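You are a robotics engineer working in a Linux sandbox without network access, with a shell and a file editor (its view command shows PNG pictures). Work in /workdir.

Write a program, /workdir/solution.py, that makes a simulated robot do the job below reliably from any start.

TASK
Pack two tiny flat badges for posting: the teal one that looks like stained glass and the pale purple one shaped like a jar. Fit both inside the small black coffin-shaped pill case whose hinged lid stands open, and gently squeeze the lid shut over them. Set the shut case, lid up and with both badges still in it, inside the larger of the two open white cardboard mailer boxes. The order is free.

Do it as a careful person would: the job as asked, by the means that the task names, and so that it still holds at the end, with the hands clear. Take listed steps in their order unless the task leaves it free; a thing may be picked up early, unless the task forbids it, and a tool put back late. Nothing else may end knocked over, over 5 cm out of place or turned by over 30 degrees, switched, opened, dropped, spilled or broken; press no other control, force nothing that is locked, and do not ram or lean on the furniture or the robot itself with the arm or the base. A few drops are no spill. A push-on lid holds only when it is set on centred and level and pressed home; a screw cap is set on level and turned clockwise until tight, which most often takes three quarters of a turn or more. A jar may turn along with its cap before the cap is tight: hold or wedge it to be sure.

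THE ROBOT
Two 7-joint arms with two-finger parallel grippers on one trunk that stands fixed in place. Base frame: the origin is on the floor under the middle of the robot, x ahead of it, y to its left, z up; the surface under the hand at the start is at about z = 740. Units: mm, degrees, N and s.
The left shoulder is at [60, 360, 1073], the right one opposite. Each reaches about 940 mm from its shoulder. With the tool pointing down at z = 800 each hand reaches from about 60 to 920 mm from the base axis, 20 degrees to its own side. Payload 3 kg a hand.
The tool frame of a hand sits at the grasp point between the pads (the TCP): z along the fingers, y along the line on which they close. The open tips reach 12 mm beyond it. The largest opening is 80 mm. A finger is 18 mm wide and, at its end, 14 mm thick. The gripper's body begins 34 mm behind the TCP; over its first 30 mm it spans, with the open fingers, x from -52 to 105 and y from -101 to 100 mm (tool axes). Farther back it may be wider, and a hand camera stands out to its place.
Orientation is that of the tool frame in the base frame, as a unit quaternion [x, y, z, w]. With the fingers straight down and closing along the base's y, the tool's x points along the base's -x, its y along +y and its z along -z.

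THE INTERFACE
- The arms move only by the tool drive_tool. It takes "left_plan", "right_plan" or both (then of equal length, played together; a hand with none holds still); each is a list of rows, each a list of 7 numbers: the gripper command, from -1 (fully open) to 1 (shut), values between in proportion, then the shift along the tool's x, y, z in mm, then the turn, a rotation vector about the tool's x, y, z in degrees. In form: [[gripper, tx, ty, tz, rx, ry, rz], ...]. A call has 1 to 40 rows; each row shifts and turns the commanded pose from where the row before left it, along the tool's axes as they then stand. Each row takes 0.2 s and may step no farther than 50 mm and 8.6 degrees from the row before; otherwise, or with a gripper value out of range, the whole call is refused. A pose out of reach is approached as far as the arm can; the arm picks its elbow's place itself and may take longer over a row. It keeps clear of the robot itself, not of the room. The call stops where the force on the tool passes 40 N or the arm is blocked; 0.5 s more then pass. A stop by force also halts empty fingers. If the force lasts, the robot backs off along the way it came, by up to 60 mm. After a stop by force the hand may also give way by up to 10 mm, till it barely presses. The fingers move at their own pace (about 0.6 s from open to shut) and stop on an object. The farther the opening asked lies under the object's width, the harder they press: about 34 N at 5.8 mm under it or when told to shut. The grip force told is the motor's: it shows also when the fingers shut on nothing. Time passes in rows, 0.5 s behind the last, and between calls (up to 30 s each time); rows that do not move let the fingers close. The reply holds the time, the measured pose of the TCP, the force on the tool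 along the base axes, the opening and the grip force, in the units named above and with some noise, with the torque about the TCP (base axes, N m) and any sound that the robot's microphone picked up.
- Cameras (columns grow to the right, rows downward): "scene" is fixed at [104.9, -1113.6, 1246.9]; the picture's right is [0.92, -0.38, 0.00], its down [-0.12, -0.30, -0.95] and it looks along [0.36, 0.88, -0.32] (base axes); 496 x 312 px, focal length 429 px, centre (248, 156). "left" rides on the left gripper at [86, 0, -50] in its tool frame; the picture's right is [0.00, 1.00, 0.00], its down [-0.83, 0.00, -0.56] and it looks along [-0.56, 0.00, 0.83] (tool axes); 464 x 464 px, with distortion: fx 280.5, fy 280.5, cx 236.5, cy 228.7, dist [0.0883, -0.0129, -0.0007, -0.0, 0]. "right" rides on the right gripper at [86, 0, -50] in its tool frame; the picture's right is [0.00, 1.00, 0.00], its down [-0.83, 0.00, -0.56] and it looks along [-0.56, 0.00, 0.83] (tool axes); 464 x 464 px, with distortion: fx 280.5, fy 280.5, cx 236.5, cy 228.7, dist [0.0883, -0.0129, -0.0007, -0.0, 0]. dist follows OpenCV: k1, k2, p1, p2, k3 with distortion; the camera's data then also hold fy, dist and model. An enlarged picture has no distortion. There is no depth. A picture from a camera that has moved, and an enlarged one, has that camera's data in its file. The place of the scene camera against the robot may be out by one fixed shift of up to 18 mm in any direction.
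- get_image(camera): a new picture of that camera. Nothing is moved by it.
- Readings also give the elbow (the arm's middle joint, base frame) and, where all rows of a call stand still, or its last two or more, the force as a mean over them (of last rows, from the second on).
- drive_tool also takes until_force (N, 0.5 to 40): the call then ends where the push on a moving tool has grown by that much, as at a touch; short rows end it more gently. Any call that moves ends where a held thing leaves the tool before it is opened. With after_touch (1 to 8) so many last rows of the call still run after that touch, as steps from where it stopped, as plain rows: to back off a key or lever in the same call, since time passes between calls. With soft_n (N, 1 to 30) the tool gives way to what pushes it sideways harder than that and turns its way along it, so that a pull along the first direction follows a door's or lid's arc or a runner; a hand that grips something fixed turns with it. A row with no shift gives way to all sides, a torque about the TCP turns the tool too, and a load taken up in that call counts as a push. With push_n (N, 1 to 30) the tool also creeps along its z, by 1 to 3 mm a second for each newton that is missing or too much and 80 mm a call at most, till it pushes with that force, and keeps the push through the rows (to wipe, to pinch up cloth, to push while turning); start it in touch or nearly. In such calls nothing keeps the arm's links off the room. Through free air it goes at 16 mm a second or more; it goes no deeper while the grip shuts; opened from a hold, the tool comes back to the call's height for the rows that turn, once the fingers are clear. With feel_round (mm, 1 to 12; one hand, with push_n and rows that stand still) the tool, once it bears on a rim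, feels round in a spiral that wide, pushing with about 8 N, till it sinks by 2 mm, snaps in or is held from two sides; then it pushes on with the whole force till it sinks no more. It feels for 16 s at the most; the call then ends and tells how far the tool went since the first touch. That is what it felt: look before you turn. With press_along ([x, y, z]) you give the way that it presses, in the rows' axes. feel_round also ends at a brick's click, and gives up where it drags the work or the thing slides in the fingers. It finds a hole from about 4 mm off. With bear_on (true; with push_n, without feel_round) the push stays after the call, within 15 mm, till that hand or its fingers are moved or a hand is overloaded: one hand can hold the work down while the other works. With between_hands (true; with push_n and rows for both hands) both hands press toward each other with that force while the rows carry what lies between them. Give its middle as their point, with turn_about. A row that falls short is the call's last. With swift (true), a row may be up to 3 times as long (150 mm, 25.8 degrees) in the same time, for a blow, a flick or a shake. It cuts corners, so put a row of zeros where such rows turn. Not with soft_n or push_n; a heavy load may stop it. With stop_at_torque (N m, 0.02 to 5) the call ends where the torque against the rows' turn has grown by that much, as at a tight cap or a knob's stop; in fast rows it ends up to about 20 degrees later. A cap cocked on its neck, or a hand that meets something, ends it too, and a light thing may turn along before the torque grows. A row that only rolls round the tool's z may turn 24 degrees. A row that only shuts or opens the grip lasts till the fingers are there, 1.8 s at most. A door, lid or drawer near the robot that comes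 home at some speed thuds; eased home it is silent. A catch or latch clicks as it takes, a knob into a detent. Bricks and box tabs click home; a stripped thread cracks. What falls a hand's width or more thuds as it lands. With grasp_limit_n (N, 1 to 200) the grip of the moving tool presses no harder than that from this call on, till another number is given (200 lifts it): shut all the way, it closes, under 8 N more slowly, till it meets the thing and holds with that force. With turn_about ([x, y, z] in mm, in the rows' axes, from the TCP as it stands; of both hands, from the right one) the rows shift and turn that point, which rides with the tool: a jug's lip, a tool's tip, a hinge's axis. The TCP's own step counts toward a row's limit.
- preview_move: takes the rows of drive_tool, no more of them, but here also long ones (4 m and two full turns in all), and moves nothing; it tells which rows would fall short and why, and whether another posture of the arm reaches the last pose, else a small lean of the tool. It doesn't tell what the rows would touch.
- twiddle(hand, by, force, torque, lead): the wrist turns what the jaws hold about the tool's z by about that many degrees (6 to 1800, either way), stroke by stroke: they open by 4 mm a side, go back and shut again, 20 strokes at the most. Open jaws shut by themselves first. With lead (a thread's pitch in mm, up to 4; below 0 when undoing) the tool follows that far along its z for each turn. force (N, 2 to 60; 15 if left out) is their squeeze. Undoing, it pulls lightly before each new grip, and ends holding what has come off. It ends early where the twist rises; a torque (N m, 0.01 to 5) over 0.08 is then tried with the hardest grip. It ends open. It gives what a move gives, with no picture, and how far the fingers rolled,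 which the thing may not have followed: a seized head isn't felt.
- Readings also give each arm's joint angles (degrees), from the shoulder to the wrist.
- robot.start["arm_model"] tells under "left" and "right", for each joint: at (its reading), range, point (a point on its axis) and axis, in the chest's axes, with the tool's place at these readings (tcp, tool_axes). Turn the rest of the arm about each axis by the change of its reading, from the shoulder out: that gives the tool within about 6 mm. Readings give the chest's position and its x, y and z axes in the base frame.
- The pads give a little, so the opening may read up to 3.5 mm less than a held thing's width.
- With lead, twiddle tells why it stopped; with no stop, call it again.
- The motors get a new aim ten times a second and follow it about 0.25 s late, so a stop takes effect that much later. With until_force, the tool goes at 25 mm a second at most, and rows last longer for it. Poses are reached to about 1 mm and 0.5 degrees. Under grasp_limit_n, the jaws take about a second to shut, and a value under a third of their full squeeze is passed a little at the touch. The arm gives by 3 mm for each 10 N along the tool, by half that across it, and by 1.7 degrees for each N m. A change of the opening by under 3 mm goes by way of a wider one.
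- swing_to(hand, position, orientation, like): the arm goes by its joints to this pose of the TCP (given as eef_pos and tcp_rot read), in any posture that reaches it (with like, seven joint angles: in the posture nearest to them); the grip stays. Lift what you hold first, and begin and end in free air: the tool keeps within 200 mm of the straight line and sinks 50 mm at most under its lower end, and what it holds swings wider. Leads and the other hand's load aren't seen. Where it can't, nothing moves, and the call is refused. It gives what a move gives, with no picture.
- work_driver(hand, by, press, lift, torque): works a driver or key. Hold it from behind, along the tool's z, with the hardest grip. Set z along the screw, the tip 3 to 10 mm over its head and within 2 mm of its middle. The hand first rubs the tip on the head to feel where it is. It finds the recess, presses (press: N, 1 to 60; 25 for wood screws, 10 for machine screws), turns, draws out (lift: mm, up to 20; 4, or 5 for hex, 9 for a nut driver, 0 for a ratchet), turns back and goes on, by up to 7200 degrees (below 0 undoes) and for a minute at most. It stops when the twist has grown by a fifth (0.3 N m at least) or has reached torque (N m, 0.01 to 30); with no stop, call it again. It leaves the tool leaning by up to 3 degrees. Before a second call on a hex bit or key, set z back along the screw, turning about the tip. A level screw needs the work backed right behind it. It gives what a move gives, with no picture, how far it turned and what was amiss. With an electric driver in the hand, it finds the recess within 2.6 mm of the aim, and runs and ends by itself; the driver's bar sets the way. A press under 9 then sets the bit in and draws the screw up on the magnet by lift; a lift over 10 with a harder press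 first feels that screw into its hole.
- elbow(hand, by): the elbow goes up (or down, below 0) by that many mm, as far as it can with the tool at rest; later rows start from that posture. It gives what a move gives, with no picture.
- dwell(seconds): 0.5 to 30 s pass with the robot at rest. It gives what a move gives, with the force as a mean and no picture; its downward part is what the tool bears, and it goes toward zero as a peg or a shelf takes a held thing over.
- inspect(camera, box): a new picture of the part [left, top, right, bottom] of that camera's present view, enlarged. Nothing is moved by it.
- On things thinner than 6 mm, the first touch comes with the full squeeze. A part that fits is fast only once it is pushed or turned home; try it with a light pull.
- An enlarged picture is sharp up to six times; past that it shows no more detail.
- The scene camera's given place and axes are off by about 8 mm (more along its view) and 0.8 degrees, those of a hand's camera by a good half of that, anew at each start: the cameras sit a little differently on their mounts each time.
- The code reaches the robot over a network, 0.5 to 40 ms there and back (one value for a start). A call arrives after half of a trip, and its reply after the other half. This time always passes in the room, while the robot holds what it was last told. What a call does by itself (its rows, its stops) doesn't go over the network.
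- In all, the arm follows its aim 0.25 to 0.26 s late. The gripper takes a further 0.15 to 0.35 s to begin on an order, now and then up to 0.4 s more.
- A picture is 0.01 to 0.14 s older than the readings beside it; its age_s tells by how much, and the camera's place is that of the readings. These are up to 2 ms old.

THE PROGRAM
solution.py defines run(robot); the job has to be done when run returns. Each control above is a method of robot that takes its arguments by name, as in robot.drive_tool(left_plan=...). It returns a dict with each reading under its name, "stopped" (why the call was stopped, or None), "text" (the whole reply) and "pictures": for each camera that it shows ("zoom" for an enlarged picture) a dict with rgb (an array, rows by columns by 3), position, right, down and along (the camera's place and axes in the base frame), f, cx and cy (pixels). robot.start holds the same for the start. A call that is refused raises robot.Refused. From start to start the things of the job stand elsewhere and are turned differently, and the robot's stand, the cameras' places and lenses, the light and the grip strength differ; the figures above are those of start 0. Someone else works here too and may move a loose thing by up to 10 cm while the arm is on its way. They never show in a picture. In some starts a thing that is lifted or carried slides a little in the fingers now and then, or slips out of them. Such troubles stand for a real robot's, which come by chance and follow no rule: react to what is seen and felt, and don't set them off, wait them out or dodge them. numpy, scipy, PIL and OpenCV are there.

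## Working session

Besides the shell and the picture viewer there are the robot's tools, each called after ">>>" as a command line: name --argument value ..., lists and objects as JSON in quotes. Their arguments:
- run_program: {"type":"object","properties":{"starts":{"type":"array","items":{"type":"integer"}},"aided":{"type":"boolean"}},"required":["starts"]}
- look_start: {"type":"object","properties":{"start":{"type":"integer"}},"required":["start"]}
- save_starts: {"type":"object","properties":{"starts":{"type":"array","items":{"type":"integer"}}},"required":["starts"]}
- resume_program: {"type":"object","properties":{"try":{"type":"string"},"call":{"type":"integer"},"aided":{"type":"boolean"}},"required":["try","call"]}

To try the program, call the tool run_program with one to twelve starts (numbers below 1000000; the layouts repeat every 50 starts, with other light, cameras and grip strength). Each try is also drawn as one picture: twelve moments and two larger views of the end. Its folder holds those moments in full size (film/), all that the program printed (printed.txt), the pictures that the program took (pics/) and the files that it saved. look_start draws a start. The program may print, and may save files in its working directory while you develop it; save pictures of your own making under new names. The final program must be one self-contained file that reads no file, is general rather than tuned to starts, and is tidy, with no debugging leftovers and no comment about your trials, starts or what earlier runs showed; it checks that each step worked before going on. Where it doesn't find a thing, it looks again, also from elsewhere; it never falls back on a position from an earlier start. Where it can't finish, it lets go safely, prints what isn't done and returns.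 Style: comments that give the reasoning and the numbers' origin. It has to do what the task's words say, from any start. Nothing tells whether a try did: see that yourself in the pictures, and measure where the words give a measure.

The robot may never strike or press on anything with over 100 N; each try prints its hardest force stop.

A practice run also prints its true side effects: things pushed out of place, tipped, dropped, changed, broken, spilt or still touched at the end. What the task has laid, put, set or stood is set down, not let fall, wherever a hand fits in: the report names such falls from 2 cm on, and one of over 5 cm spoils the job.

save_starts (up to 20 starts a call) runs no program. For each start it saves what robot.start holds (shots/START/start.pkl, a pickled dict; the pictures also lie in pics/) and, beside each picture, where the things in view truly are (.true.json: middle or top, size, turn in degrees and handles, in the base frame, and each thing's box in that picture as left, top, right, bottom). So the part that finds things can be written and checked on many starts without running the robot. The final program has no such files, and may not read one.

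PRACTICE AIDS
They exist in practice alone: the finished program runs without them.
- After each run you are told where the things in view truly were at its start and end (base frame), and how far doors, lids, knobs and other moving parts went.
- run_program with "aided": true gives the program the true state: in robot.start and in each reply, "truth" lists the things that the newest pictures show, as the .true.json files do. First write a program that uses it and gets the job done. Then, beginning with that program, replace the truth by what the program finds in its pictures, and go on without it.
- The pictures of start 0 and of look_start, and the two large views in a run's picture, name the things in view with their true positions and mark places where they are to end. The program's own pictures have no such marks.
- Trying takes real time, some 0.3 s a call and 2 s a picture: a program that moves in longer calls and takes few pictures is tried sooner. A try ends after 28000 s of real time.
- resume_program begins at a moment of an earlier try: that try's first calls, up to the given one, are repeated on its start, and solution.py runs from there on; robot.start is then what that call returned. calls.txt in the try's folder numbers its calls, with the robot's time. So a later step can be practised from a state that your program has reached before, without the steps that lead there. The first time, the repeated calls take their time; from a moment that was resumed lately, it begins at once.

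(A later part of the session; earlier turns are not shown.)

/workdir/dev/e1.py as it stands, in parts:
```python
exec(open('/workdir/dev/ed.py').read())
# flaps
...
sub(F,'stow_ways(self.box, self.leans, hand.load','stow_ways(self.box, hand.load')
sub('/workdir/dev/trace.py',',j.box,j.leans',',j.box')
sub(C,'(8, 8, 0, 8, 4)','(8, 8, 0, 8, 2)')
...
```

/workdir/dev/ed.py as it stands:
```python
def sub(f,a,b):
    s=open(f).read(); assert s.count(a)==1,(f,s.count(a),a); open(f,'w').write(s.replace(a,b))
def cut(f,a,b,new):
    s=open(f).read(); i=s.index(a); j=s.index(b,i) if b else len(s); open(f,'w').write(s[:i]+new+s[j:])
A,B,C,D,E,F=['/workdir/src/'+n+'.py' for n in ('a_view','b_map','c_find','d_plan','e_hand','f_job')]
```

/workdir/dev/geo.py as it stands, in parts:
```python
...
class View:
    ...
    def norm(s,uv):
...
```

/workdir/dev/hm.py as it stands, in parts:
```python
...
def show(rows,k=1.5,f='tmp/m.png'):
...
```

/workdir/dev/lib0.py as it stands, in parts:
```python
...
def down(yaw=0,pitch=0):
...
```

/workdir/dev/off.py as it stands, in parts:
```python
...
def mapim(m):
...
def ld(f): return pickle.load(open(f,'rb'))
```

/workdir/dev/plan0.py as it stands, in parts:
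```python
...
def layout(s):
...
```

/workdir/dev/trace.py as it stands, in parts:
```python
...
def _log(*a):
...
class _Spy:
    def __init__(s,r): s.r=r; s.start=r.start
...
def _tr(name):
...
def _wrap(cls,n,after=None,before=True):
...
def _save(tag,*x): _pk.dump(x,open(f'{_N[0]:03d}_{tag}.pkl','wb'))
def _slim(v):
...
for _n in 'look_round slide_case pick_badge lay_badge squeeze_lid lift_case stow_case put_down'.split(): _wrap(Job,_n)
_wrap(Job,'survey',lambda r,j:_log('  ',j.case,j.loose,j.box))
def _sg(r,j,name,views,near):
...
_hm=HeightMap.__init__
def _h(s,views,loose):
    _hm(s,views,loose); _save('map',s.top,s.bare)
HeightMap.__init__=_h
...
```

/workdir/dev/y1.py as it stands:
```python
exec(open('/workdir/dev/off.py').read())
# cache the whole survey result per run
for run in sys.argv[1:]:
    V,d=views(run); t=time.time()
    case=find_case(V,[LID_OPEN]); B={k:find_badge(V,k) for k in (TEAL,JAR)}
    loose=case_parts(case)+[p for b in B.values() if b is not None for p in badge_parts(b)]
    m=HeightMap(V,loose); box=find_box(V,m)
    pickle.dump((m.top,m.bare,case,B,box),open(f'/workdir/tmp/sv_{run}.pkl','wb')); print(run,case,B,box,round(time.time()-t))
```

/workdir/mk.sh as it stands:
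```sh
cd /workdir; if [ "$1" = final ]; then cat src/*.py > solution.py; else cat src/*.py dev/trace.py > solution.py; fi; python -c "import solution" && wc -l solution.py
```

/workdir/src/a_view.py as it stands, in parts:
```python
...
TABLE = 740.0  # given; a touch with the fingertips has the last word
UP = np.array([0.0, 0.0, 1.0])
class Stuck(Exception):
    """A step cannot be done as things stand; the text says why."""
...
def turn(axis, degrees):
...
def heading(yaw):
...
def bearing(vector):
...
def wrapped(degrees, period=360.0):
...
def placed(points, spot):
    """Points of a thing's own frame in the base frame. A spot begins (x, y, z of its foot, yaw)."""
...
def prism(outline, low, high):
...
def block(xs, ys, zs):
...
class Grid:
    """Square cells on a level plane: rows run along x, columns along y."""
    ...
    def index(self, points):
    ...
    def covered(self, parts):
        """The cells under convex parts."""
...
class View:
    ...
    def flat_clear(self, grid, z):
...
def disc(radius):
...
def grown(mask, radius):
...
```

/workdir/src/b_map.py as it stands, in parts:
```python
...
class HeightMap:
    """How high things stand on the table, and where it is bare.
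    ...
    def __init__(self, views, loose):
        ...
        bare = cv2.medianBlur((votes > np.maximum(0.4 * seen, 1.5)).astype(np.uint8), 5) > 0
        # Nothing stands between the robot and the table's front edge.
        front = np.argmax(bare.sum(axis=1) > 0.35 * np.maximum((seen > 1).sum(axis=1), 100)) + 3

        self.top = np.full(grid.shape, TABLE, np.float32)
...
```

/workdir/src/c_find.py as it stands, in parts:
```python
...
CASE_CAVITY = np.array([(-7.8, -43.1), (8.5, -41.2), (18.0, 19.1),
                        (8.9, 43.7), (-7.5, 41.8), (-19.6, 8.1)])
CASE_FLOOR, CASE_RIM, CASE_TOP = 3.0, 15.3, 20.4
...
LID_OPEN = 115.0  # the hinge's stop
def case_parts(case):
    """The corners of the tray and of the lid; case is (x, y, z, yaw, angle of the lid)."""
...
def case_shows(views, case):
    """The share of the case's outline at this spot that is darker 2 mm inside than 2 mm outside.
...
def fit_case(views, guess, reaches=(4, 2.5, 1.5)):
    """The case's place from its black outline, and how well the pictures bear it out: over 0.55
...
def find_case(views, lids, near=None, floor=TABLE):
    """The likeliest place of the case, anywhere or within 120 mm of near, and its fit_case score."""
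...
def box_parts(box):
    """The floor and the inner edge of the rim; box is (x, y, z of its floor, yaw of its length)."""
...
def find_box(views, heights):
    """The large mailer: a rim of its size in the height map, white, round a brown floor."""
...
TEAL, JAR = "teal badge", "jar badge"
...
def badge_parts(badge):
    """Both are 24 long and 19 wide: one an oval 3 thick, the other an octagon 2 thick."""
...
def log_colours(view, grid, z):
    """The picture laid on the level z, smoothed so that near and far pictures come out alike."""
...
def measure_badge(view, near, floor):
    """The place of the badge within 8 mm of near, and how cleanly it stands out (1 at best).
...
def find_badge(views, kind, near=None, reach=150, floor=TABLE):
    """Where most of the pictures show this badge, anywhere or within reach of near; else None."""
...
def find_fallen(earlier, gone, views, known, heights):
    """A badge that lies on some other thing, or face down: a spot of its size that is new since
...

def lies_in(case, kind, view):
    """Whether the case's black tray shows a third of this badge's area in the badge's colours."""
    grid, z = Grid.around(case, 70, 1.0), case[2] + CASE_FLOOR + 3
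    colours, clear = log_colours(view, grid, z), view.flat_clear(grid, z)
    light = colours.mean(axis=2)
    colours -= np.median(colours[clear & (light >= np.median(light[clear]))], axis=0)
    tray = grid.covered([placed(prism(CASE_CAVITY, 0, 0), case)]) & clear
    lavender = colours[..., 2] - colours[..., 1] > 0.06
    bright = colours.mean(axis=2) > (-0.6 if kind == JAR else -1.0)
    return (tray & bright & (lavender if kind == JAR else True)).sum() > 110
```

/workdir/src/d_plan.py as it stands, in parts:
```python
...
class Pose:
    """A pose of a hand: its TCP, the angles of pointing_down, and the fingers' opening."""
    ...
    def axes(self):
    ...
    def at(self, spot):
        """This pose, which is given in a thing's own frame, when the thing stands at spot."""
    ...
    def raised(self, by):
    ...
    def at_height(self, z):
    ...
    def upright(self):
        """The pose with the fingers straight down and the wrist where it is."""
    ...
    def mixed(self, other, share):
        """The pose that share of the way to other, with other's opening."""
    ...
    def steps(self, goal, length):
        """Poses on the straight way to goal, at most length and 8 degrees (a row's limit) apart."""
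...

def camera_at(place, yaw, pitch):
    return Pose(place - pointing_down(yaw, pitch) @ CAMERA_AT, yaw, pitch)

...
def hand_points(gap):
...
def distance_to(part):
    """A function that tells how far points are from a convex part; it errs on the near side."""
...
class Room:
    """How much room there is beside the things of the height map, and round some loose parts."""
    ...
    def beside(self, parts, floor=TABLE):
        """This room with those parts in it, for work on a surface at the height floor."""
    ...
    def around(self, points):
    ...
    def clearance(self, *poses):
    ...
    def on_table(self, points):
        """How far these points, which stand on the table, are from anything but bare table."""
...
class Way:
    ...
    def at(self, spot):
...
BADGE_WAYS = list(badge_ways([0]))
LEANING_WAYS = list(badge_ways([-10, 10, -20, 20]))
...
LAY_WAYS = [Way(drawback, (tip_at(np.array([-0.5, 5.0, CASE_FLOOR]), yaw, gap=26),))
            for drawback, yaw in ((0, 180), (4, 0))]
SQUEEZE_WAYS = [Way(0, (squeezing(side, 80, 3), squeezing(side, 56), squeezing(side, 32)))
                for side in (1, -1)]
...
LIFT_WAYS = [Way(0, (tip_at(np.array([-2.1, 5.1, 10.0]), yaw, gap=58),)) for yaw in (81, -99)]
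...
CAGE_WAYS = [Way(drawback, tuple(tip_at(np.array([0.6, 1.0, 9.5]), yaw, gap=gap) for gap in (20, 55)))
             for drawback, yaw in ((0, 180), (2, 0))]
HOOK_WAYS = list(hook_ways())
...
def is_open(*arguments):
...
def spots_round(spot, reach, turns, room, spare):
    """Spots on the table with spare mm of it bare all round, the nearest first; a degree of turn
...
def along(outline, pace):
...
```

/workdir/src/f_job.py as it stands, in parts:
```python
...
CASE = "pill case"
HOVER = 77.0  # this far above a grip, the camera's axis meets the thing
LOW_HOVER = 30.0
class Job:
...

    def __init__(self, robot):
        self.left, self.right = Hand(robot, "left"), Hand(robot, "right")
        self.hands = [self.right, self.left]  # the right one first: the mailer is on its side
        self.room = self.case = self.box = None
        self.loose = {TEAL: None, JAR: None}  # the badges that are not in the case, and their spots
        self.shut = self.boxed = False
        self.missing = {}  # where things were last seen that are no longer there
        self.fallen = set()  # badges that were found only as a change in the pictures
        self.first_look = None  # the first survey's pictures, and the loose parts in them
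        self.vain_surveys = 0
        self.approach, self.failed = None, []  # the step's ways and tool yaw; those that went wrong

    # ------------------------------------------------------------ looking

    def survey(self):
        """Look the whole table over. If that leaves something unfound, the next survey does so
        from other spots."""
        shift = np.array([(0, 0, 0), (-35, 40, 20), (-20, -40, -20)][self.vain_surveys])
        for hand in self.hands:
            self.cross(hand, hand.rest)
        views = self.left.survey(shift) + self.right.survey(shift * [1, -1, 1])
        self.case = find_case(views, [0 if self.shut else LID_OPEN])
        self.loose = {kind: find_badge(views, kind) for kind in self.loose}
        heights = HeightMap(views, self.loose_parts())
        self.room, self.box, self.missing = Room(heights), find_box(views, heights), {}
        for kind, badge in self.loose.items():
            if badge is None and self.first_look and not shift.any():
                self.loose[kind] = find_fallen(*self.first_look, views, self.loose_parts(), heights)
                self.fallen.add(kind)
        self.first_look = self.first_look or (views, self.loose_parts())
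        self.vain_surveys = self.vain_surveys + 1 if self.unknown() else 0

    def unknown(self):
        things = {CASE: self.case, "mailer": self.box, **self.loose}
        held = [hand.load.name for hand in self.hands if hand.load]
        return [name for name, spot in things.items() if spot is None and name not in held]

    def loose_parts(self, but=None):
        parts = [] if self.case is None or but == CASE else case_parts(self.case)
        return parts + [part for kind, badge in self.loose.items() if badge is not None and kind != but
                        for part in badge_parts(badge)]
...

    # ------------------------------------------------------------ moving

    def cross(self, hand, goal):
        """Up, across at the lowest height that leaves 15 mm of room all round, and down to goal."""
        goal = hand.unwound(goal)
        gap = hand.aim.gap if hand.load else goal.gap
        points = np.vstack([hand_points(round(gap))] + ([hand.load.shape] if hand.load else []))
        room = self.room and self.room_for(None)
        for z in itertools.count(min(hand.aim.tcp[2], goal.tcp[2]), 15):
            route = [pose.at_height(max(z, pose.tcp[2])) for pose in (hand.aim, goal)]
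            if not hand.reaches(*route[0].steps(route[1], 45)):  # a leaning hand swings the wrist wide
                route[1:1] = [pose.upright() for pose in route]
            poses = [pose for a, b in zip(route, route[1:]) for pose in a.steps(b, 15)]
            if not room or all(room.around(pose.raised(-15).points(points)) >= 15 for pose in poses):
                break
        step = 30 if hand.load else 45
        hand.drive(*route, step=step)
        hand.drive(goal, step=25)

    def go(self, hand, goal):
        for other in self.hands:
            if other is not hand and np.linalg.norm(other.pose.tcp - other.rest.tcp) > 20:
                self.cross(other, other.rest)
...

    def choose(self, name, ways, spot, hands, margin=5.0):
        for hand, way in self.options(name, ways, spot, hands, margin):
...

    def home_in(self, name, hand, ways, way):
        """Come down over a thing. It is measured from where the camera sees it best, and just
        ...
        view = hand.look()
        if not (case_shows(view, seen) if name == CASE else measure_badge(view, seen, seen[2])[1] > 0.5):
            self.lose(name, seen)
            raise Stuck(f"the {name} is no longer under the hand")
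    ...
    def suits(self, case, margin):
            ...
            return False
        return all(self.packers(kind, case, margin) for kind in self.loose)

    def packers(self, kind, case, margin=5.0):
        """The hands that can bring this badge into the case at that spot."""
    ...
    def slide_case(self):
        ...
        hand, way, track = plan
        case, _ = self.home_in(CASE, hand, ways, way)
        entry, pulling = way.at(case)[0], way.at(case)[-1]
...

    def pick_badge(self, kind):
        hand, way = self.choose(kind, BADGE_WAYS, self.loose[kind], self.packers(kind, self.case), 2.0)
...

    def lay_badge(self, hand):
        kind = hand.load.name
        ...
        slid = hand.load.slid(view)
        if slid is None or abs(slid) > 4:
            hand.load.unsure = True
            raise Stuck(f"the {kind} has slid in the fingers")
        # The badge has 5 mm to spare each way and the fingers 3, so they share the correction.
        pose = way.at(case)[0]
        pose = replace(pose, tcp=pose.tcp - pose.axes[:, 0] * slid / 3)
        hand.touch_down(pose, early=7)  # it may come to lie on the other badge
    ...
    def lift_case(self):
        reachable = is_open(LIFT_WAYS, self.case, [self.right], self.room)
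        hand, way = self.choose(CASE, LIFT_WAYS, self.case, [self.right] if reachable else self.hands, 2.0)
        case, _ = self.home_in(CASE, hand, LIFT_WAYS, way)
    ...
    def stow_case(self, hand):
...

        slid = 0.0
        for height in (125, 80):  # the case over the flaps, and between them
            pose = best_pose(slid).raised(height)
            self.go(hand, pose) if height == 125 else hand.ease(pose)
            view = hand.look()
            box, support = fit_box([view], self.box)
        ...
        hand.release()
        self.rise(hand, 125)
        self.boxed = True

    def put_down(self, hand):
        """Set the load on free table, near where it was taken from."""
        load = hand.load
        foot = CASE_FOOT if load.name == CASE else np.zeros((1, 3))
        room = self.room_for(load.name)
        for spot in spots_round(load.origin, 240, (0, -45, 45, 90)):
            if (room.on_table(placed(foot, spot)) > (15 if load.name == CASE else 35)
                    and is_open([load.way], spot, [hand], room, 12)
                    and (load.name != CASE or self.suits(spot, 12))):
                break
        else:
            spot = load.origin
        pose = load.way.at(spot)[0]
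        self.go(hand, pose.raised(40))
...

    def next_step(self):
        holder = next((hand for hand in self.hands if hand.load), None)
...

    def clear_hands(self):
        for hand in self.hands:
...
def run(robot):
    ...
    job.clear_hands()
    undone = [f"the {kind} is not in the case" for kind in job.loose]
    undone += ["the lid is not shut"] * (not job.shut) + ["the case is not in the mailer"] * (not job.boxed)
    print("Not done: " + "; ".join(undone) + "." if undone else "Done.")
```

```bash
cd /workdir && cat > /tmp/p.py <<'E'
exec(open('/workdir/dev/ed.py').read())
cut(C,'def lies_in(',None,'''def lies_in(case, kind, view):
    """Whether the case's black tray shows this badge's own colour. Some 110 square mm of the one
    are teal and 230 of the other lavender; glare on the empty tray is neither."""
    grid, z = Grid.around(case, 70, 0.5), case[2] + CASE_FLOOR + 3
    colours, clear = log_colours(view, grid, z), view.flat_clear(grid, z)
    tray = grid.covered([placed(prism(CASE_CAVITY, 0, 0), case)]) & clear
    if not tray.any():
        return False
    light = colours.mean(axis=2)
    colours -= np.median(colours[clear & (light >= np.median(light[clear]))], axis=0)
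    (red, green, blue), light = cv2.split(colours), colours.mean(axis=2)
    if kind == TEAL:
        return np.sum(tray & (green > red + 0.2) & (light > -1.3)) * grid.cell ** 2 > 30
    return np.sum(tray & (blue > green + 0.08) & (red > green - 0.04) & (light > -0.9)) * grid.cell ** 2 > 60
''')
cut(F,'    def __init__(self, robot):','    # ------------------------------------------------------------ moving','''    def __init__(self, robot):
        self.left, self.right = Hand(robot, "left"), Hand(robot, "right")
        self.hands = [self.right, self.left]  # the right one first: the mailer is on its side
        self.room = self.case = self.box = None
        self.loose = {TEAL: None, JAR: None}  # the badges that are not in the case, and their spots
        self.shut = self.boxed = False
        self.missing = {}  # things to look round for, and where they were last
        self.lost_at_case = set()  # badges that were last over the open case
        self.fallen = set()  # badges that were found only as a change in the pictures
        self.first_look = None  # the first survey's pictures, and the loose parts in them
        self.map_in_doubt = False
        self.surveys = 0  # since the last step that worked
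        self.approach, self.failed = None, []  # the step's ways and tool yaw; those that went wrong

    # ------------------------------------------------------------ looking

    def survey(self):
        """Look the whole table over. If that does not help, the next survey does so from other spots."""
        shift = np.array(SURVEY_SHIFTS[self.surveys % len(SURVEY_SHIFTS)])
        self.surveys += 1
        for hand in self.hands:
            self.cross(hand, hand.rest)
        views = self.left.survey(shift) + self.right.survey(shift * [1, -1, 1])
        case, score = find_case(views, [0 if self.shut else LID_OPEN])
        self.case = case if score > 0.68 else None  # other black things on the table get up to 0.64
        self.loose = {kind: find_badge(views, kind) for kind in self.loose}
        heights = HeightMap(views, self.loose_parts())
        self.room, self.box, self.map_in_doubt = Room(heights), find_box(views, heights), False
        for kind in [kind for kind, badge in self.loose.items() if badge is None]:
            if self.first_look and not shift.any():
                self.loose[kind] = find_fallen(*self.first_look, views, self.loose_parts(), heights)
                self.fallen.add(kind)
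            if self.loose[kind] is None and kind in self.lost_at_case:
                print(f"The {kind} shows nowhere else, so it lies in the case, hidden or face down.")
                del self.loose[kind]
        self.first_look = self.first_look or (views, self.loose_parts())

    def unknown(self):
        things = {CASE: self.case, "mailer": self.box, **self.loose}
        held = [hand.load.name for hand in self.hands if hand.load]
        return [name for name, spot in things.items() if spot is None and name not in held]

    def loose_parts(self, but=None):
        parts = [] if self.case is None or but == CASE else case_parts(self.case)
        return parts + [part for kind, badge in self.loose.items() if badge is not None and kind != but
                        for part in badge_parts(badge)]

    def room_for(self, name, floor=TABLE):
        return self.room.beside(self.loose_parts(but=name), floor)

    def spot(self, name):
        return self.case if name == CASE else self.loose[name]

    def note(self, name, spot):
        if name == CASE:
            self.case = spot
        else:
            self.loose[name] = spot

    def lose(self, name, near):
        self.lost_at_case.discard(name)
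        if name != CASE and self.case is not None and np.linalg.norm(near[:2] - self.case[:2]) < 30:
            self.lost_at_case.add(name)
        self.note(name, None)
        self.missing[name] = near
        self.fallen.discard(name)

    def sight(self, name, views, near):
        """Where the pictures show a badge or the case, at or round near; else None."""
        if name != CASE:
            badge, score = measure_badge(views[0], near, near[2])
            if len(views) > 1 or score < 0.6:
                badge = find_badge(views, name, near)
            # One picture gives the turn of so round a thing to 10 degrees; the grip forgives 30.
            if badge is not None and len(views) == 1 and abs(wrapped(badge[3] - near[3], 180)) < 30:
                badge[3] = near[3]
            return badge
        fits = [fit_case(views, near)]
        if fits[0][1] < 0.8:
            fits.append(find_case(views, [near[4]], near, near[2]))
        case, score = max(fits, key=lambda fit: fit[1])
        return case if score > 0.54 else None

    def check_on(self, name, hand, spot):
        """Measure a thing from where the hand is now. Gives the picture."""
        view = hand.look()
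        self.note(name, self.sight(name, [view], spot))
        if self.spot(name) is None:
            self.lose(name, spot)
        return view

    def look_round(self, name):
        """Look for a thing from three sides round where it was."""
        near = self.missing.pop(name)
        hand = max(self.hands, key=lambda hand: (bool(hand.load), hand.spare_reach(
            Pose(near[:3], hand.easy_yaw(near[:3])))))
        views, toward = [], bearing(hand.shoulder - near[:3])
        for side, away in ((-70, 70), (0, 110), (70, 70)):
            place = np.r_[near[:2], 1030] + away * heading(toward + side)
            self.go(hand, camera_at(place, toward + 180 + side, 12))
            views.append(hand.look())
        if name != CASE and self.case is not None and any(lies_in(self.case, name, view) for view in views):
            del self.loose[name]
        elif name == CASE and self.shut and any(self.shows_in_box(view) for view in views):
            self.boxed = True
        else:
            self.note(name, self.sight(name, views, near))

    def shows_in_box(self, view):
        case, score = find_case([view], [0], self.box, self.box[2])
        return score > 0.54 and distance_to(np.vstack(box_parts(self.box)))(case[None, :3] + 10 * UP)[0] < 0

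''')
sub(F,'''HOVER = 77.0''','''SURVEY_SHIFTS = ((0, 0, 0), (-35, 40, 20), (-20, -40, -20))
HOVER = 77.0''')
cut(F,'    def cross(','    def go(','''    def cross(self, hand, goal):
        """Up, across at the lowest height that leaves 15 mm of room all round, and down to goal."""
        goal = hand.unwound(goal)
        gap = hand.aim.gap if hand.load else goal.gap
        points = np.vstack([hand_points(round(gap))] + ([hand.load.shape] if hand.load else []))
        room = self.room and self.room_for(None)
        corners = [hand.aim, goal]
        if hand.load and hand.load.name != CASE:
            middle = hand.aim.mixed(goal, 0.5)
            corners.insert(1, replace(middle, tcp=np.r_[detour(room, hand.aim.tcp, goal.tcp), middle.tcp[2]]))
        for z in itertools.count(min(hand.aim.tcp[2], goal.tcp[2]), 15):
            route = [pose.at_height(max(z, pose.tcp[2])) for pose in corners]
            if not hand.reaches(*way_through(route)):  # a leaning hand swings the wrist wide
                route[1:-1] = [route[0].upright(), route[-1].upright()]
            if not room or all(room.around(pose.raised(-15).points(points)) >= 15 for pose in way_through(route)):
                break
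        hand.drive(*route, step=30 if hand.load else 45)
        hand.drive(goal, step=25)

''')
sub(D,'def camera_at(','''def way_through(poses):
    return [pose for a, b in zip(poses, poses[1:]) for pose in a.steps(b, 15)]


def camera_at(''')
cut(F,'    def choose(','    def home_in','''    def choose(self, name, ways, spot, hands):
        for hand, way in self.options(name, ways, spot, hands, 2.0):
            return hand, way
        self.map_in_doubt = True
        raise Stuck(f"no hand has room at the {name}")

''')
sub(F,'''        if not (case_shows(view, seen) if name == CASE else measure_badge(view, seen, seen[2])[1] > 0.5):
''','''        if name == CASE and case_shows([view], seen) < 0.42 or (
                name != CASE and measure_badge(view, seen, seen[2])[1] < 0.5):
''')
cut(F,'    def packers(','        case, _ = self.home_in(CASE, hand, ways, way)','''    def packers(self, kind, case, margin=2.0):
        """The hands that can bring this badge into the case at that spot."""
        holders = [hand for hand in self.hands if hand.load and hand.load.name == kind]
        hands = [hand for hand in holders or self.hands if is_open(LAY_WAYS, case, [hand], self.room, margin)]
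        if holders or not hands:
            return hands
        room = self.room.beside(case_parts(case), self.loose[kind][2])
        return [hand for hand in hands if is_open(BADGE_WAYS, self.loose[kind], [hand], room, min(margin, 4))]

    def in_the_open(self, badge):
        """Whether a badge at this spot is out of the case's way and easy to take."""
        return (self.case is None or np.linalg.norm(badge[:2] - self.case[:2]) > 110) and is_open(
            BADGE_WAYS, badge, [self.right], self.room.beside([], badge[2]), 12)

    def way_to_slide(self):
        """How to slide the open case to where there is room to work on it, or None. If the fingers
        cannot get in along it, one finger first pulls it out of its corner; it may turn as it comes."""
        room = self.room_for(CASE)

        def steerable(spot, margin):
            return np.linalg.norm(spot[:2] - self.case[:2]) > 24 and all(
                is_open(CAGE_WAYS, spot + [0, 0, 0, turned, 0], self.hands, room, margin)
                for turned in (-20, 0, 20))

        means = [(CAGE_WAYS, range(-120, 121, 12), self.suits)]
        if not is_open(CAGE_WAYS, self.case, self.hands, room, 12):
            means.append((HOOK_WAYS, [0], steerable))
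        for (ways, turns, will_do), margin in itertools.product(means, (14, 9)):
            options = self.options(CASE, ways, self.case, self.hands, 3.0)[:12]
            if plan := plan_drag(self.case, options, room, turns, lambda spot: will_do(spot, margin)):
                return ways, *plan
        return None

    def slide_case(self, ways, hand, way, track):
''')
cut(F,'    def pick_badge(','    def lay_badge','''    def pick_badge(self):
        """Take a badge that can go straight into the case. Failing that, take one in any way,
        to put it down where there is more room."""
        choices = [(kind, BADGE_WAYS, self.packers(kind, self.case)) for kind in self.loose]
        choices += [(kind, ways, self.hands) for ways in (BADGE_WAYS, LEANING_WAYS)
                    for kind, badge in self.loose.items() if not self.in_the_open(badge)]
        kind, ways, hands = next((choice for choice in choices
                                  if self.options(*choice[:2], self.loose[choice[0]], choice[2], 2.0)), choices[0])
        hand, way = self.choose(kind, ways, self.loose[kind], hands)
        direct = hand in self.packers(kind, self.case) and ways is BADGE_WAYS
        badge, _ = self.home_in(kind, hand, ways, way)
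        self.lose(kind, badge)  # if the grip fails, it has to be looked for
        hand.touch_down(way.at(badge)[0], early=2 if badge[2] == TABLE else 6)
        # 10 N hold 3 g with ease. A badge is 16 to 24 mm between the pads, less their give.
        hand.grip(kind, way, badge, badge_parts(badge), 10, (13, 27))
        del self.missing[kind]
        # Gripped askew, the octagon can be squeezed toward the pads' edge.
        held = measure_badge(hand.load.picture, badge, badge[2])[0]
        hand.load.unsure = not direct or abs((held[:3] - hand.pose.tcp) @ hand.pose.axes[:, 0]) > 5.5
        self.rise(hand, 40)

''')
sub(F,'''        if slid is None or abs(slid) > 4:''','''        if slid is None or abs(slid) > 3.5:''')
sub(F,'''        # The badge has 5 mm to spare each way and the fingers 3, so they share the correction.''','''        # The badge has 4 mm to spare each way and the fingers 3, so they share the correction.''')
sub(F,'slid / 3)','slid * 0.45)')
sub(F,'''        hand, way = self.choose(CASE, LIFT_WAYS, self.case, [self.right] if reachable else self.hands, 2.0)''','''        hand, way = self.choose(CASE, LIFT_WAYS, self.case, [self.right] if reachable else self.hands)''')
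sub(F,'reachable = is_open(LIFT_WAYS, self.case, [self.right], self.room)','reachable = is_open(LIFT_WAYS, self.case, [self.right], self.room, 2.0)')
sub(F,'''        slid = 0.0
        for height in (125, 80):  # the case over the flaps, and between them
            pose = best_pose(slid).raised(height)
            self.go(hand, pose) if height == 125 else hand.ease(pose)
''','''        slid = 0.0
        self.go(hand, best_pose(slid).raised(125))
        for height in (125, 80):  # the case over the flaps, and between them
            hand.ease(best_pose(slid).raised(height))
''')
sub(F,'''        self.rise(hand, 125)
        self.boxed = True
''','''        self.rise(hand, 125)
        self.boxed = self.shows_in_box(hand.look())
        if not self.boxed:
            self.lose(CASE, np.r_[self.box[:2], TABLE, self.box[3], 0])
''')
cut(F,'    def put_down(','        pose = load.way.at(spot)[0]','''    def put_down(self, hand):
        """Set the load on free table, near where it was taken from."""
        load, room = hand.load, self.room_for(hand.load.name)

        def will_do(spot):
            if not is_open([load.way], spot, [hand], room, 9):
                return False
            if load.name == CASE:
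                return room.on_table(placed(CASE_FOOT, spot)) > 10 and self.suits(spot, 9)
            return room.around(spot[None, :3]) > 40 and self.in_the_open(spot)

        spot = next(filter(will_do, spots_round(load.origin, 320, (0, -45, 45, 90), room, 30)), load.origin)
''')
cut(F,'    def next_step(','    def clear_hands','''    def can_deliver(self, hand):
        if self.unknown() or hand.load.unsure:
            return False
        return hand is self.right if hand.load.name == CASE else hand in self.packers(hand.load.name, self.case)

    def next_step(self):
        holder = next((hand for hand in self.hands if hand.load), None)
        if self.missing:
            return self.look_round(next(iter(self.missing)))
        if holder and not self.can_deliver(holder):
            return self.put_down(holder)
        if not holder and (self.unknown() or self.map_in_doubt):
            return self.survey()
        if holder and holder.load.name == CASE:
            self.stow_case(holder)
        elif holder:
            self.lay_badge(holder)
        elif self.shut:
            self.lift_case()
        elif not self.suits(self.case, 5) and (plan := self.way_to_slide()):
            self.slide_case(*plan)
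        elif self.loose:
            self.pick_badge()
        else:
            self.squeeze_lid()
        self.surveys = 0

    def finish(self):
        """Work until the case is in the mailer, or trying again no longer helps. After a setback
        the next step follows from what is known then."""
        for _ in range(60):
            self.approach = None
            try:
                self.next_step()
            except Stuck as why:
                print(f"Setback: {why}.")
                self.failed.append(self.approach)
                if isinstance(why, Dropped):
                    self.lose(why.load.name, np.r_[why.where[:2], TABLE, why.load.origin[3:]])
            if self.boxed or len(self.failed) > 15 or self.surveys > len(SURVEY_SHIFTS):
                return

''')
sub(F,'''    undone = [f"the {kind} is not in the case" for kind in job.loose]
''','''    undone = [] if job.boxed else [f"the {name} was not found" for name in job.unknown()]
    undone += [f"the {kind} is not in the case" for kind in job.loose]
''')
sub('/workdir/dev/trace.py',"_wrap(Job,'survey'","_wrap(Job,'shows_in_box',lambda r,j,v:(_log('   in box',r,_tr(CASE)),_save('inbox',_slim(v),j.box)),False)\n_wrap(Job,'survey'")
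sub('/workdir/dev/trace.py',"_hm(s,views,loose); _save('map',s.top,s.bare)","_hm(s,views,loose); _save('map',s.top,s.bare); _save('survey',[_slim(v) for v in views],loose)")
E
python /tmp/p.py; sh mk.sh; (python dev/y1.py 008_start0 008_start12 008_start13 008_start16 008_start17 008_start2 008_start21 > tmp/a.txt &  python dev/y1.py 008_start29 008_start34 008_start39 008_start4 008_start9 011_start13 011_start5 > tmp/b.txt; wait) 2>&1 | tail -3
```

```text
1675 solution.py
          ~~~~~~~~~~^^^^^^
  File "<string>", line 458, in case_parts
IndexError: tuple index out of range
```

```bash
cd /workdir && sed -i 's/case=find_case(V,\[LID_OPEN\]);/case=find_case(V,[LID_OPEN])[0];/' dev/y1.py && (python dev/y1.py 008_start0 008_start12 008_start13 008_start16 008_start17 008_start2 008_start21 > tmp/a.txt &  python dev/y1.py 008_start29 008_start34 008_start39 008_start4 008_start9 011_start13 011_start5 > tmp/b.txt; wait) 2>&1 | tail -3
cat > dev/z1.py <<'E'
# kinematic dry run of the decision loop on shifted real maps
exec(open('/workdir/dev/plan0.py').read())
MAPS=sorted(glob.glob('/workdir/tmp/sv_*.pkl'))
def themap(box,rng):
    c=[ld(f) for f in MAPS]; d=np.array([np.abs(x[4][0]-box[0])+.3*np.abs(x[4][1]-box[1])+rng.random()*20 for x in c]); top,bare,_,_,b=c[d.argmin()]
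    sh=np.rint((box[:2]-b[:2])/2).astype(int)
    m=HeightMap.__new__(HeightMap); m.top=ndimage.shift(top,sh,order=0,mode='nearest'); m.bare=ndimage.shift(bare,sh,order=0,mode='nearest'); return m
class Dry(Job):
    def __init__(s,case,bs,box,m,rng):
        super().__init__(types.SimpleNamespace(start=ld('/workdir/shots/3/start.pkl')))
        s.case,s.box,s.room,s.rng,s.log=case,box,Room(m),rng,[]; s.loose=dict(zip((TEAL,JAR),bs))
    def survey(s): s.surveys+=1; s.map_in_doubt=False; s.log.append('survey')
    def slide_case(s,ways,hand,way,track):
        g=track[-1].copy(); d=g[:2]-s.case[:2]; n=np.linalg.norm(d)
        if ways is HOOK_WAYS: g[:2]-=d/n*min(n,12)+s.rng.normal(0,3,2); g[3]+=s.rng.normal(0,min(n/2,18))
        else: g[:2]+=s.rng.normal(0,2,2); g[3]+=s.rng.normal(0,1.5)
        s.log.append(f"{'hook' if ways is HOOK_WAYS else 'cage'}{n:.0f}"); s.case=g
    def home_in(s,name,hand,ways,way):
        s.log.append({id(BADGE_WAYS):'pick',id(LEANING_WAYS):'LEAN',id(LAY_WAYS):'lay',id(SQUEEZE_WAYS):'sq',id(LIFT_WAYS):'lift'}[id(ways)]+hand.name[0].upper()+'%d'%min(s.room_for(name).clearance(*way.at(s.spot(name))),99))
        raise Fin(name,hand,ways,way)
    def go(s,hand,pose):
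        s.log.append('PUT'); raise Fin('put',hand,pose,None)
class Fin(Exception): pass
def dry(j):
    for _ in range(22):
        try: j.next_step()
        except Stuck as e: j.log.append('!'+str(e)[-10:])
        except Fin as f:
            name,hand,ways,way=f.args
            if name=='put':
                l=hand.load; p=l.way.poses[0]; yaw=ways.yaw-p.yaw; xy=(ways.tcp-turn('z',yaw)@p.tcp)[:2]
                j.note(l.name,np.r_[xy,740,yaw,l.origin[4:]]); hand.load=None
            elif ways is LAY_WAYS: del j.loose[hand.load.name]; hand.load=None
            elif ways is SQUEEZE_WAYS: j.shut=True; j.case[4]=0
            elif ways is LIFT_WAYS:
                if hand is j.right: return True
                hand.load=Load(CASE,way,j.case,None,0,None); j.case=None
            else:
                direct=hand in j.packers(name,j.case) and ways is BADGE_WAYS
                hand.load=Load(name,way,j.loose[name],None,0,None,not direct); j.loose[name]=None
        if j.surveys>1: return False
    return False
def moved(spot,foot,room,rng):
    for _ in range(300):
        s=spot.copy(); s[:2]+=heading(rng.uniform(0,360))[:2]*rng.uniform(50,100); s[3]+=rng.uniform(-30,30)
        if room.on_table(placed(foot,s))>8: return s
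    return spot
if __name__=='__main__':
  mode,part=sys.argv[1],int(sys.argv[2]); seed=int(sys.argv[3]) if len(sys.argv)>3 else 0
  for s in range(part,40,2):
    rng=np.random.default_rng(s+100*seed); case,bs,box=layout(s)
    if len(bs)<2: print(s,'badge not in the start pictures'); bs=(bs+[np.array([box[0]-340,box[1]-20,740,0.])])[:2]
    m=themap(box,rng); j=Dry(case,bs,box,m,rng)
    if mode=='case': j.case=moved(case,np.vstack([CASE_FOOT,along(case_parts((0,0,0,0,115))[1][:6],8)*[1,1,0]]),j.room_for(CASE),rng)
    if mode=='badge':
        for k in j.loose: j.loose[k]=moved(j.loose[k],along(block((-12,12),(-9,9),[0]),6),j.room_for(k),rng)
    t=time.time(); c=j.case.round()[[0,1,3]]; ok=dry(j); print(s,'ok' if ok else 'FAIL',c,f'{time.time()-t:.0f}s',*j.log,flush=True)
E
(python dev/z1.py plain 0 > tmp/a.txt & python dev/z1.py plain 1 > tmp/b.txt; wait) 2>&1; cat tmp/a.txt tmp/b.txt | sort -n | sed 's/  */ /g; s/\. / /g'
```

```text
0 badge not in the start pictures
0 ok [564 122 -6.] 0s cage0 pickR16 layR25 pickR66 layR25 sqL18 liftR36
1 FAIL [541 58 -2.] 48s pickL30 layL38 ! jar badge survey ! jar badge survey
2 ok [636 86 173.] 0s cage0 pickR30 layR19 pickR27 layR19 sqL26 liftR15
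3 ok [628 120 -65.] 29s pickR10 layR12 LEANR6 PUT cage51 pickR10 layR18 sqR17 liftR50
4 badge not in the start pictures
4 ok [511 116 1.] 0s cage0 pickR22 layR20 pickR63 layR20 sqL35 liftR21
5 ok [517 89 -48.] 62s hook29 hook25 pickL56 layL19 LEANR8 PUT cage0 pickR12 layR39 sqR16 liftR32
6 FAIL [ 554 178 -101.] 52s pickR7 layR34 !teal badge survey !teal badge survey
7 badge not in the start pictures
7 ok [718 64 62.] 1s hook45 cage57 pickL12 layL21 pickR64 layR21 sqL11 liftR47
8 badge not in the start pictures
8 ok [653 181 32.] 0s cage29 pickR99 layR23 pickR64 layR23 sqL15 liftR18
9 badge not in the start pictures
9 ok [570 124 -97.] 54s hook29 hook25 hook25 LEANR9 PUT pickR14 layR16 LEANR8 PUT cage8 pickR12 layR19 sqR18 liftR21
10 ok [ 602 43 -139.] 0s hook25 cage8 pickR7 layR18 pickR14 layR18 sqR14 liftR19
11 badge not in the start pictures
11 ok [610 83 -18.] 0s hook41 cage25 pickR63 layR40 sqL18 liftR34
12 ok [ 724 143 -146.] 0s hook40 hook25 cage34 pickR33 layR24 pickR8 layR24 sqR19 liftR14
13 ok [746 106 -20.] 0s hook74 cage25 pickR38 layR15 pickR26 layR15 sqL16 liftR34
14 ok [689 85 129.] 0s hook25 pickL42 layL14 pickR14 layR14 sqR21 liftR6
15 badge not in the start pictures
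15 ok [661 122 123.] 0s pickR36 layR23 pickR16 layR23 sqR31 liftR16
16 badge not in the start pictures
16 ok [556 71 86.] 0s hook43 cage18 pickR19 layR14 pickR62 layR14 sqR46 liftR15
17 ok [720 150 -7.] 0s hook56 cage25 pickR14 layR41 pickR69 layR41 sqL16 liftR31
18 badge not in the start pictures
18 ok [589 94 -10.] 0s cage16 pickR20 layR34 pickR62 layR34 sqL21 liftR16
19 ok [ 608 137 -165.] 0s cage0 pickL72 layL18 pickR56 layR18 sqL16 liftR13
20 ok [630 86 4.] 0s hook36 pickR49 layR8 pickR14 layR8 sqL9 liftR17
21 FAIL [545 153 -26.] 25s !teal badge survey !teal badge survey
22 ok [ 567 90 -118.] 33s hook29 pickR16 layR15 LEANL6 PUT cage23 pickR16 layR19 sqR15 liftR21
23 badge not in the start pictures
23 ok [637 132 73.] 0s pickR64 layR14 sqL5 liftR40
24 ok [607 124 69.] 0s cage0 pickR70 layR24 pickR6 layR28 sqR12 liftR34
25 badge not in the start pictures
25 ok [607 129 122.] 0s pickR46 layR6 pickR62 layR6 sqR36 liftR6
26 ok [ 637 112 -183.] 0s cage18 pickL75 layL19 pickR13 layR19 sqR12 liftR21
27 badge not in the start pictures
27 ok [607 193 -62.] 0s hook40 cage32 pickR34 layR21 pickR63 layR21 sqR14 liftR37
28 ok [ 566 131 -173.] 0s cage16 pickR28 layR31 pickR32 layR31 sqR19 liftR23
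29 ok [ 612 113 -110.] 0s hook36 cage11 pickR45 layR17 pickR16 layR17 sqL27 liftR21
30 ok [ 606 107 -132.] 65s hook34 hook25 pickR20 layR18 LEANR4 PUT cage8 pickR14 layR14 sqR14 liftR15
31 FAIL [691 169 -18.] 1s !teal badge survey !teal badge survey
32 ok [553 74 154.] 27s pickR13 layR15 LEANR2 PUT cage24 pickR14 layR17 sqR16 liftR35
33 badge not in the start pictures
33 ok [656 173 -47.] 0s cage29 pickR43 layR29 pickR64 layR29 sqL18 liftR25
34 ok [655 47 -13.] 0s hook47 cage16 pickR25 layR23 pickR6 layR23 sqL14 liftR29
35 ok [671 107 -39.] 23s pickL35 layL18 pickR2 layR18 cage8 sqL15 liftR27
36 ok [675 152 -19.] 21s hook64 pickR20 layR10 LEANR8 PUT cage25 pickR14 layR31 sqR14 liftR18
37 ok [ 557 48 -103.] 0s hook33 cage18 pickR43 layR14 pickR16 layR14 sqR17 liftR15
38 ok [ 631 147 -111.] 0s pickL60 layL30 pickR12 layR30 sqR14 liftR21
39 ok [657 68 99.] 0s pickR21 layR25 pickR10 layR25 sqR28 liftR25
```

```bash
cd /workdir && cat > dev/z2.py <<'E'
exec(open('/workdir/dev/z1.py').read().split("if __name__")[0])
def pic(m,case,bs):
    im=mapim(m)[::-1,::-1].copy()
    for P in case_parts(case)+[p for b in bs for p in badge_parts(b)]:
        cv2.polylines(im,[cv2.convexHull(np.rint(m.grid.index(P)[:,::-1]).astype(np.int32))],True,(255,255,255),1)
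    return im[::-1,::-1][130:,60:-110]
ims=[]
for s in (1,6,21,31,3,5,9,32):
    rng=np.random.default_rng(s); case,bs,box=layout(s); ims.append(pic(themap(box,rng),case,bs))
for s in (13,16,21,33,38,5,8,9):
    top,bare=ld(f'/workdir/runs/014_start{s}/048_map.pkl'); m=HeightMap.__new__(HeightMap); m.top,m.bare=top,bare
    case,bs,box=layout(s); ims.append(pic(m,case,bs))
show([ims[i:i+4] for i in range(0,16,4)])
E
python dev/z2.py
```

```text
(no output)
```

View /workdir/tmp/m.png

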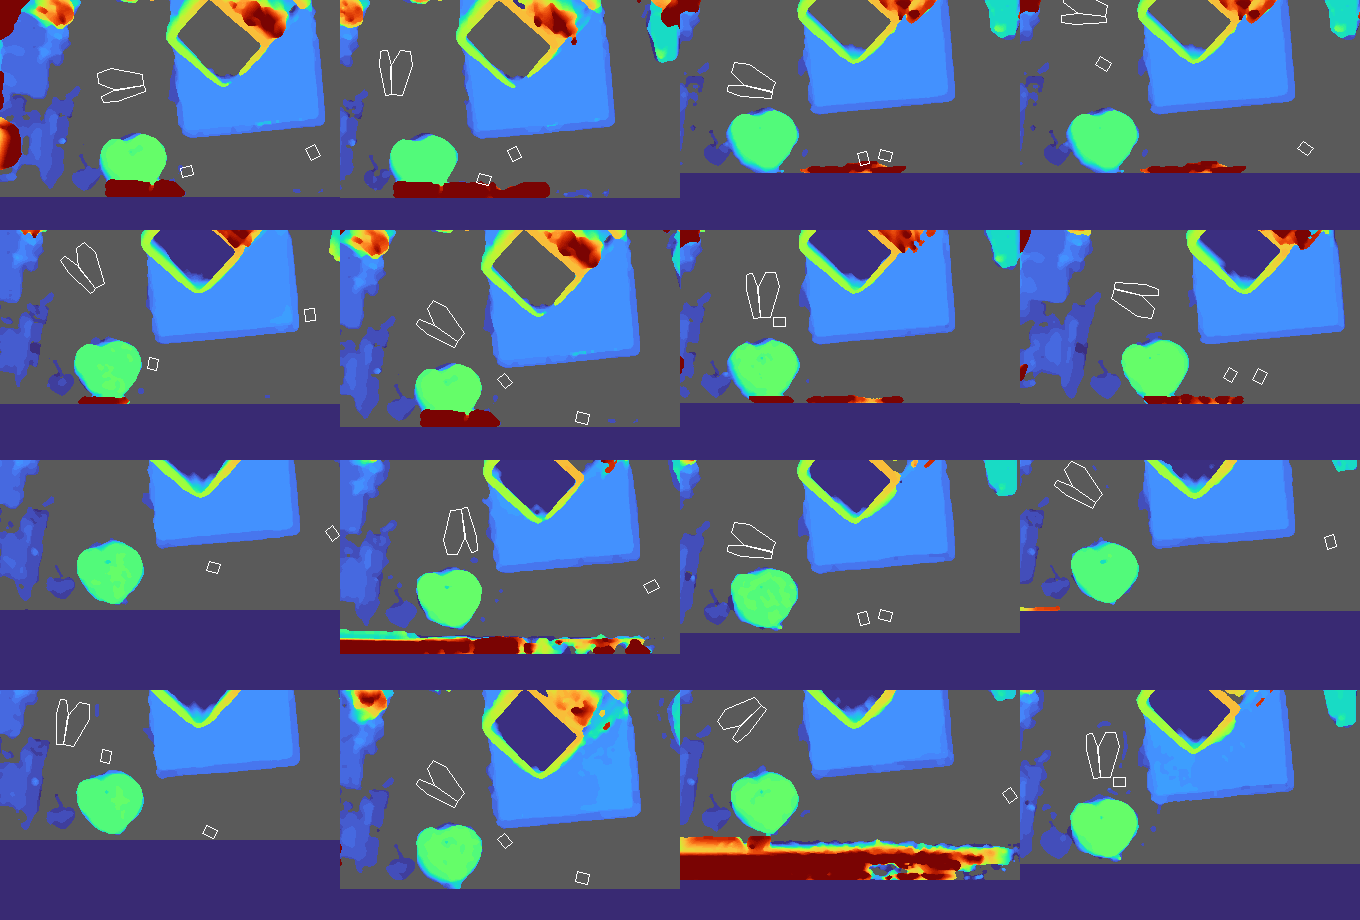

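```bash
cd /workdir && cat > /tmp/p.py <<'E'
exec(open('/workdir/dev/ed.py').read())
sub(B,'''        # Nothing stands between the robot and the table's front edge.
        front = np.argmax(bare.sum(axis=1) > 0.35 * np.maximum((seen > 1).sum(axis=1), 100)) + 3
''','''        # Nothing stands between the robot and the table's front edge, where the bare table sets in.
        share = bare.sum(axis=1) / np.maximum((seen > 1).sum(axis=1), 100)
        front = np.argmax(np.convolve(np.r_[np.zeros(10), share], [1] * 10 + [-1] * 10, "valid")) + 3
''')
sub(F,'''        return all(self.packers(kind, case, margin) for kind in self.loose)
''','''        return all(self.cornered(kind) or self.packers(kind, case, margin) for kind in self.loose)

    def cornered(self, kind):
        """Whether a badge lies where no hand can take it upright, wherever the case is."""
        badge = self.loose[kind]
        return badge is not None and not is_open(BADGE_WAYS, badge, self.hands, self.room.beside([], badge[2]), 4)
''')
E
python /tmp/p.py; sh mk.sh; python - <<'E'
exec(open('/workdir/dev/plan0.py').read())
os.makedirs('/workdir/tmp/old',exist_ok=True); os.system('mv /workdir/tmp/sv_* /workdir/tmp/old/')
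for s in (13,21,33,38,5,9):
    top,bare=ld(f'/workdir/runs/014_start{s}/048_map.pkl'); case,bs,box=layout(s); g=HeightMap.grid
    loose=case_parts(case)+[p for b in bs for p in badge_parts(b)]
    thick = ndimage.binary_opening(~bare | (top > TABLE + 5), disc(3))
    st = grown(g.covered(loose), 18) & ~thick & (top < TABLE + 15); top[st],bare[st]=TABLE,True
    pickle.dump((top,bare,case,bs,box),open(f'/workdir/tmp/sv_{s}.pkl','wb')); print(s,box)
E
cat > dev/dry.sh <<'E'
cd /workdir; (python dev/z1.py $1 0 $2 > tmp/a.txt & python dev/z1.py $1 1 $2 > tmp/b.txt; wait) 2>&1; cat tmp/a.txt tmp/b.txt | grep -v "not in the start" | sort -n | sed 's/  */ /g; s/\. / /g'
E
sh dev/dry.sh plain | grep "FAIL\|PUT\|hook.*hook\|cage.*cage\|[LR][0-6]\b\|[0-9][0-9]s"; echo; sh dev/dry.sh case | grep "FAIL\|PUT\|hook.*hook\|cage.*cage\|[LR][0-4]\b\|[0-9][0-9]s";echo; sh dev/dry.sh badge | grep "FAIL\|PUT\|hook.*hook\|cage.*cage\|[LR][0-4]\b\|[0-9][0-9]s"
```

```text
1681 solution.py
13 [ 800.  -161.   762.    47.7]
21 [ 750.  -111.   762.    47.7]
33 [ 800.  -111.   762.    47.7]
38 [ 800.  -161.   762.    47.7]
5 [ 700.  -161.   762.    47.7]
9 [ 750.  -111.   762.    47.7]
1 ok [541 58 -2.] 0s pickL27 layL37 LEANR14 PUT pickR12 layR37 sqL21 liftR14
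3 ok [628 120 -65.] 1s cage29 pickR10 layR21 LEANR4 PUT pickR12 layR21 sqR9 liftR39
5 ok [517 89 -48.] 0s cage16 pickL56 layL19 LEANR7 PUT pickR14 layR19 sqL14 liftR30
7 ok [718 64 62.] 2s hook45 cage64 pickL6 layL44 pickR64 layR44 sqL19 liftR46
9 ok [570 124 -97.] 1s hook34 cage0 pickR64 layR34 LEANR5 PUT pickR12 layR34 sqL24 liftR12
16 ok [556 71 86.] 0s hook51 pickR25 layR6 pickR64 layR6 sqR30 liftR38
22 ok [ 567 90 -118.] 1s hook29 cage32 pickR15 layR29 LEANL6 PUT pickR16 layR29 sqR14 liftR22
29 ok [ 612 113 -110.] 0s hook25 hook25 cage0 pickR46 layR10 pickR16 layR10 sqR29 liftR14
35 ok [671 107 -39.] 0s cage24 pickL36 layL38 LEANR6 PUT pickR14 layR26 sqL16 liftR18
36 ok [675 152 -19.] 1s hook51 cage24 pickR32 layR24 LEANR6 PUT pickR12 layR24 sqL14 liftR15
38 ok [ 631 147 -111.] 0s pickL63 layL30 pickR2 layR30 sqR24 liftR38
39 ok [657 68 99.] 0s pickR39 layR24 pickR2 layR24 sqR24 liftR29

1 ok [627 73 1.] 1s hook48 cage24 pickL27 layL24 LEANR14 PUT pickR12 layR24 sqL16 liftR33
3 ok [571 128 -51.] 0s hook25 pickR10 layR8 LEANR4 PUT pickR12 layR8 sqR8 liftR47
5 ok [600 89 -64.] 1s cage51 pickL56 layL16 LEANR7 PUT pickR14 layR16 sqR18 liftR30
9 ok [661 127 -68.] 1s hook32 cage51 pickR64 layR25 LEANR16 PUT pickR12 layR25 sqL19 liftR24
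22 ok [ 502 160 -124.] 1s cage41 pickR15 layR18 LEANL6 PUT pickR16 layR18 sqR38 liftR14
27 ok [625 123 -53.] 1s hook43 hook25 cage48 pickR40 layR10 pickR64 layR10 sqR15 liftR14
35 ok [580 135 -20.] 0s hook48 pickL36 layL14 LEANR6 PUT pickR14 layR14 sqL30 liftR44
36 ok [584 131 -34.] 1s cage8 pickR32 layR34 LEANR6 PUT pickR12 layR34 sqL22 liftR15
38 ok [ 669 83 -114.] 1s cage40 pickL63 layL18 pickR2 layR18 sqR12 liftR16
39 ok [693 118 126.] 0s hook43 pickR39 layR7 pickR2 layR7 sqR5 liftR46

26 ok [ 637 112 -183.] 0s cage11 pickR43 layR15 LEANR24 PUT pickR11 layR15 sqR17 liftR21
29 ok [ 612 113 -110.] 1s hook25 hook25 cage16 pickR8 layR6 LEANR6 PUT pickR14 layR6 sqR28 liftR12
30 ok [ 606 107 -132.] 0s cage16 pickR33 layR13 LEANR2 PUT pickR15 layR13 sqR22 liftR15
37 ok [ 557 48 -103.] 0s hook40 cage8 pickR18 layR31 pickR2 layR31 sqR12 liftR21
39 ok [657 68 99.] 0s pickR34 layR24 LEANR8 PUT pickL23 layL24 sqR24 liftR29
```

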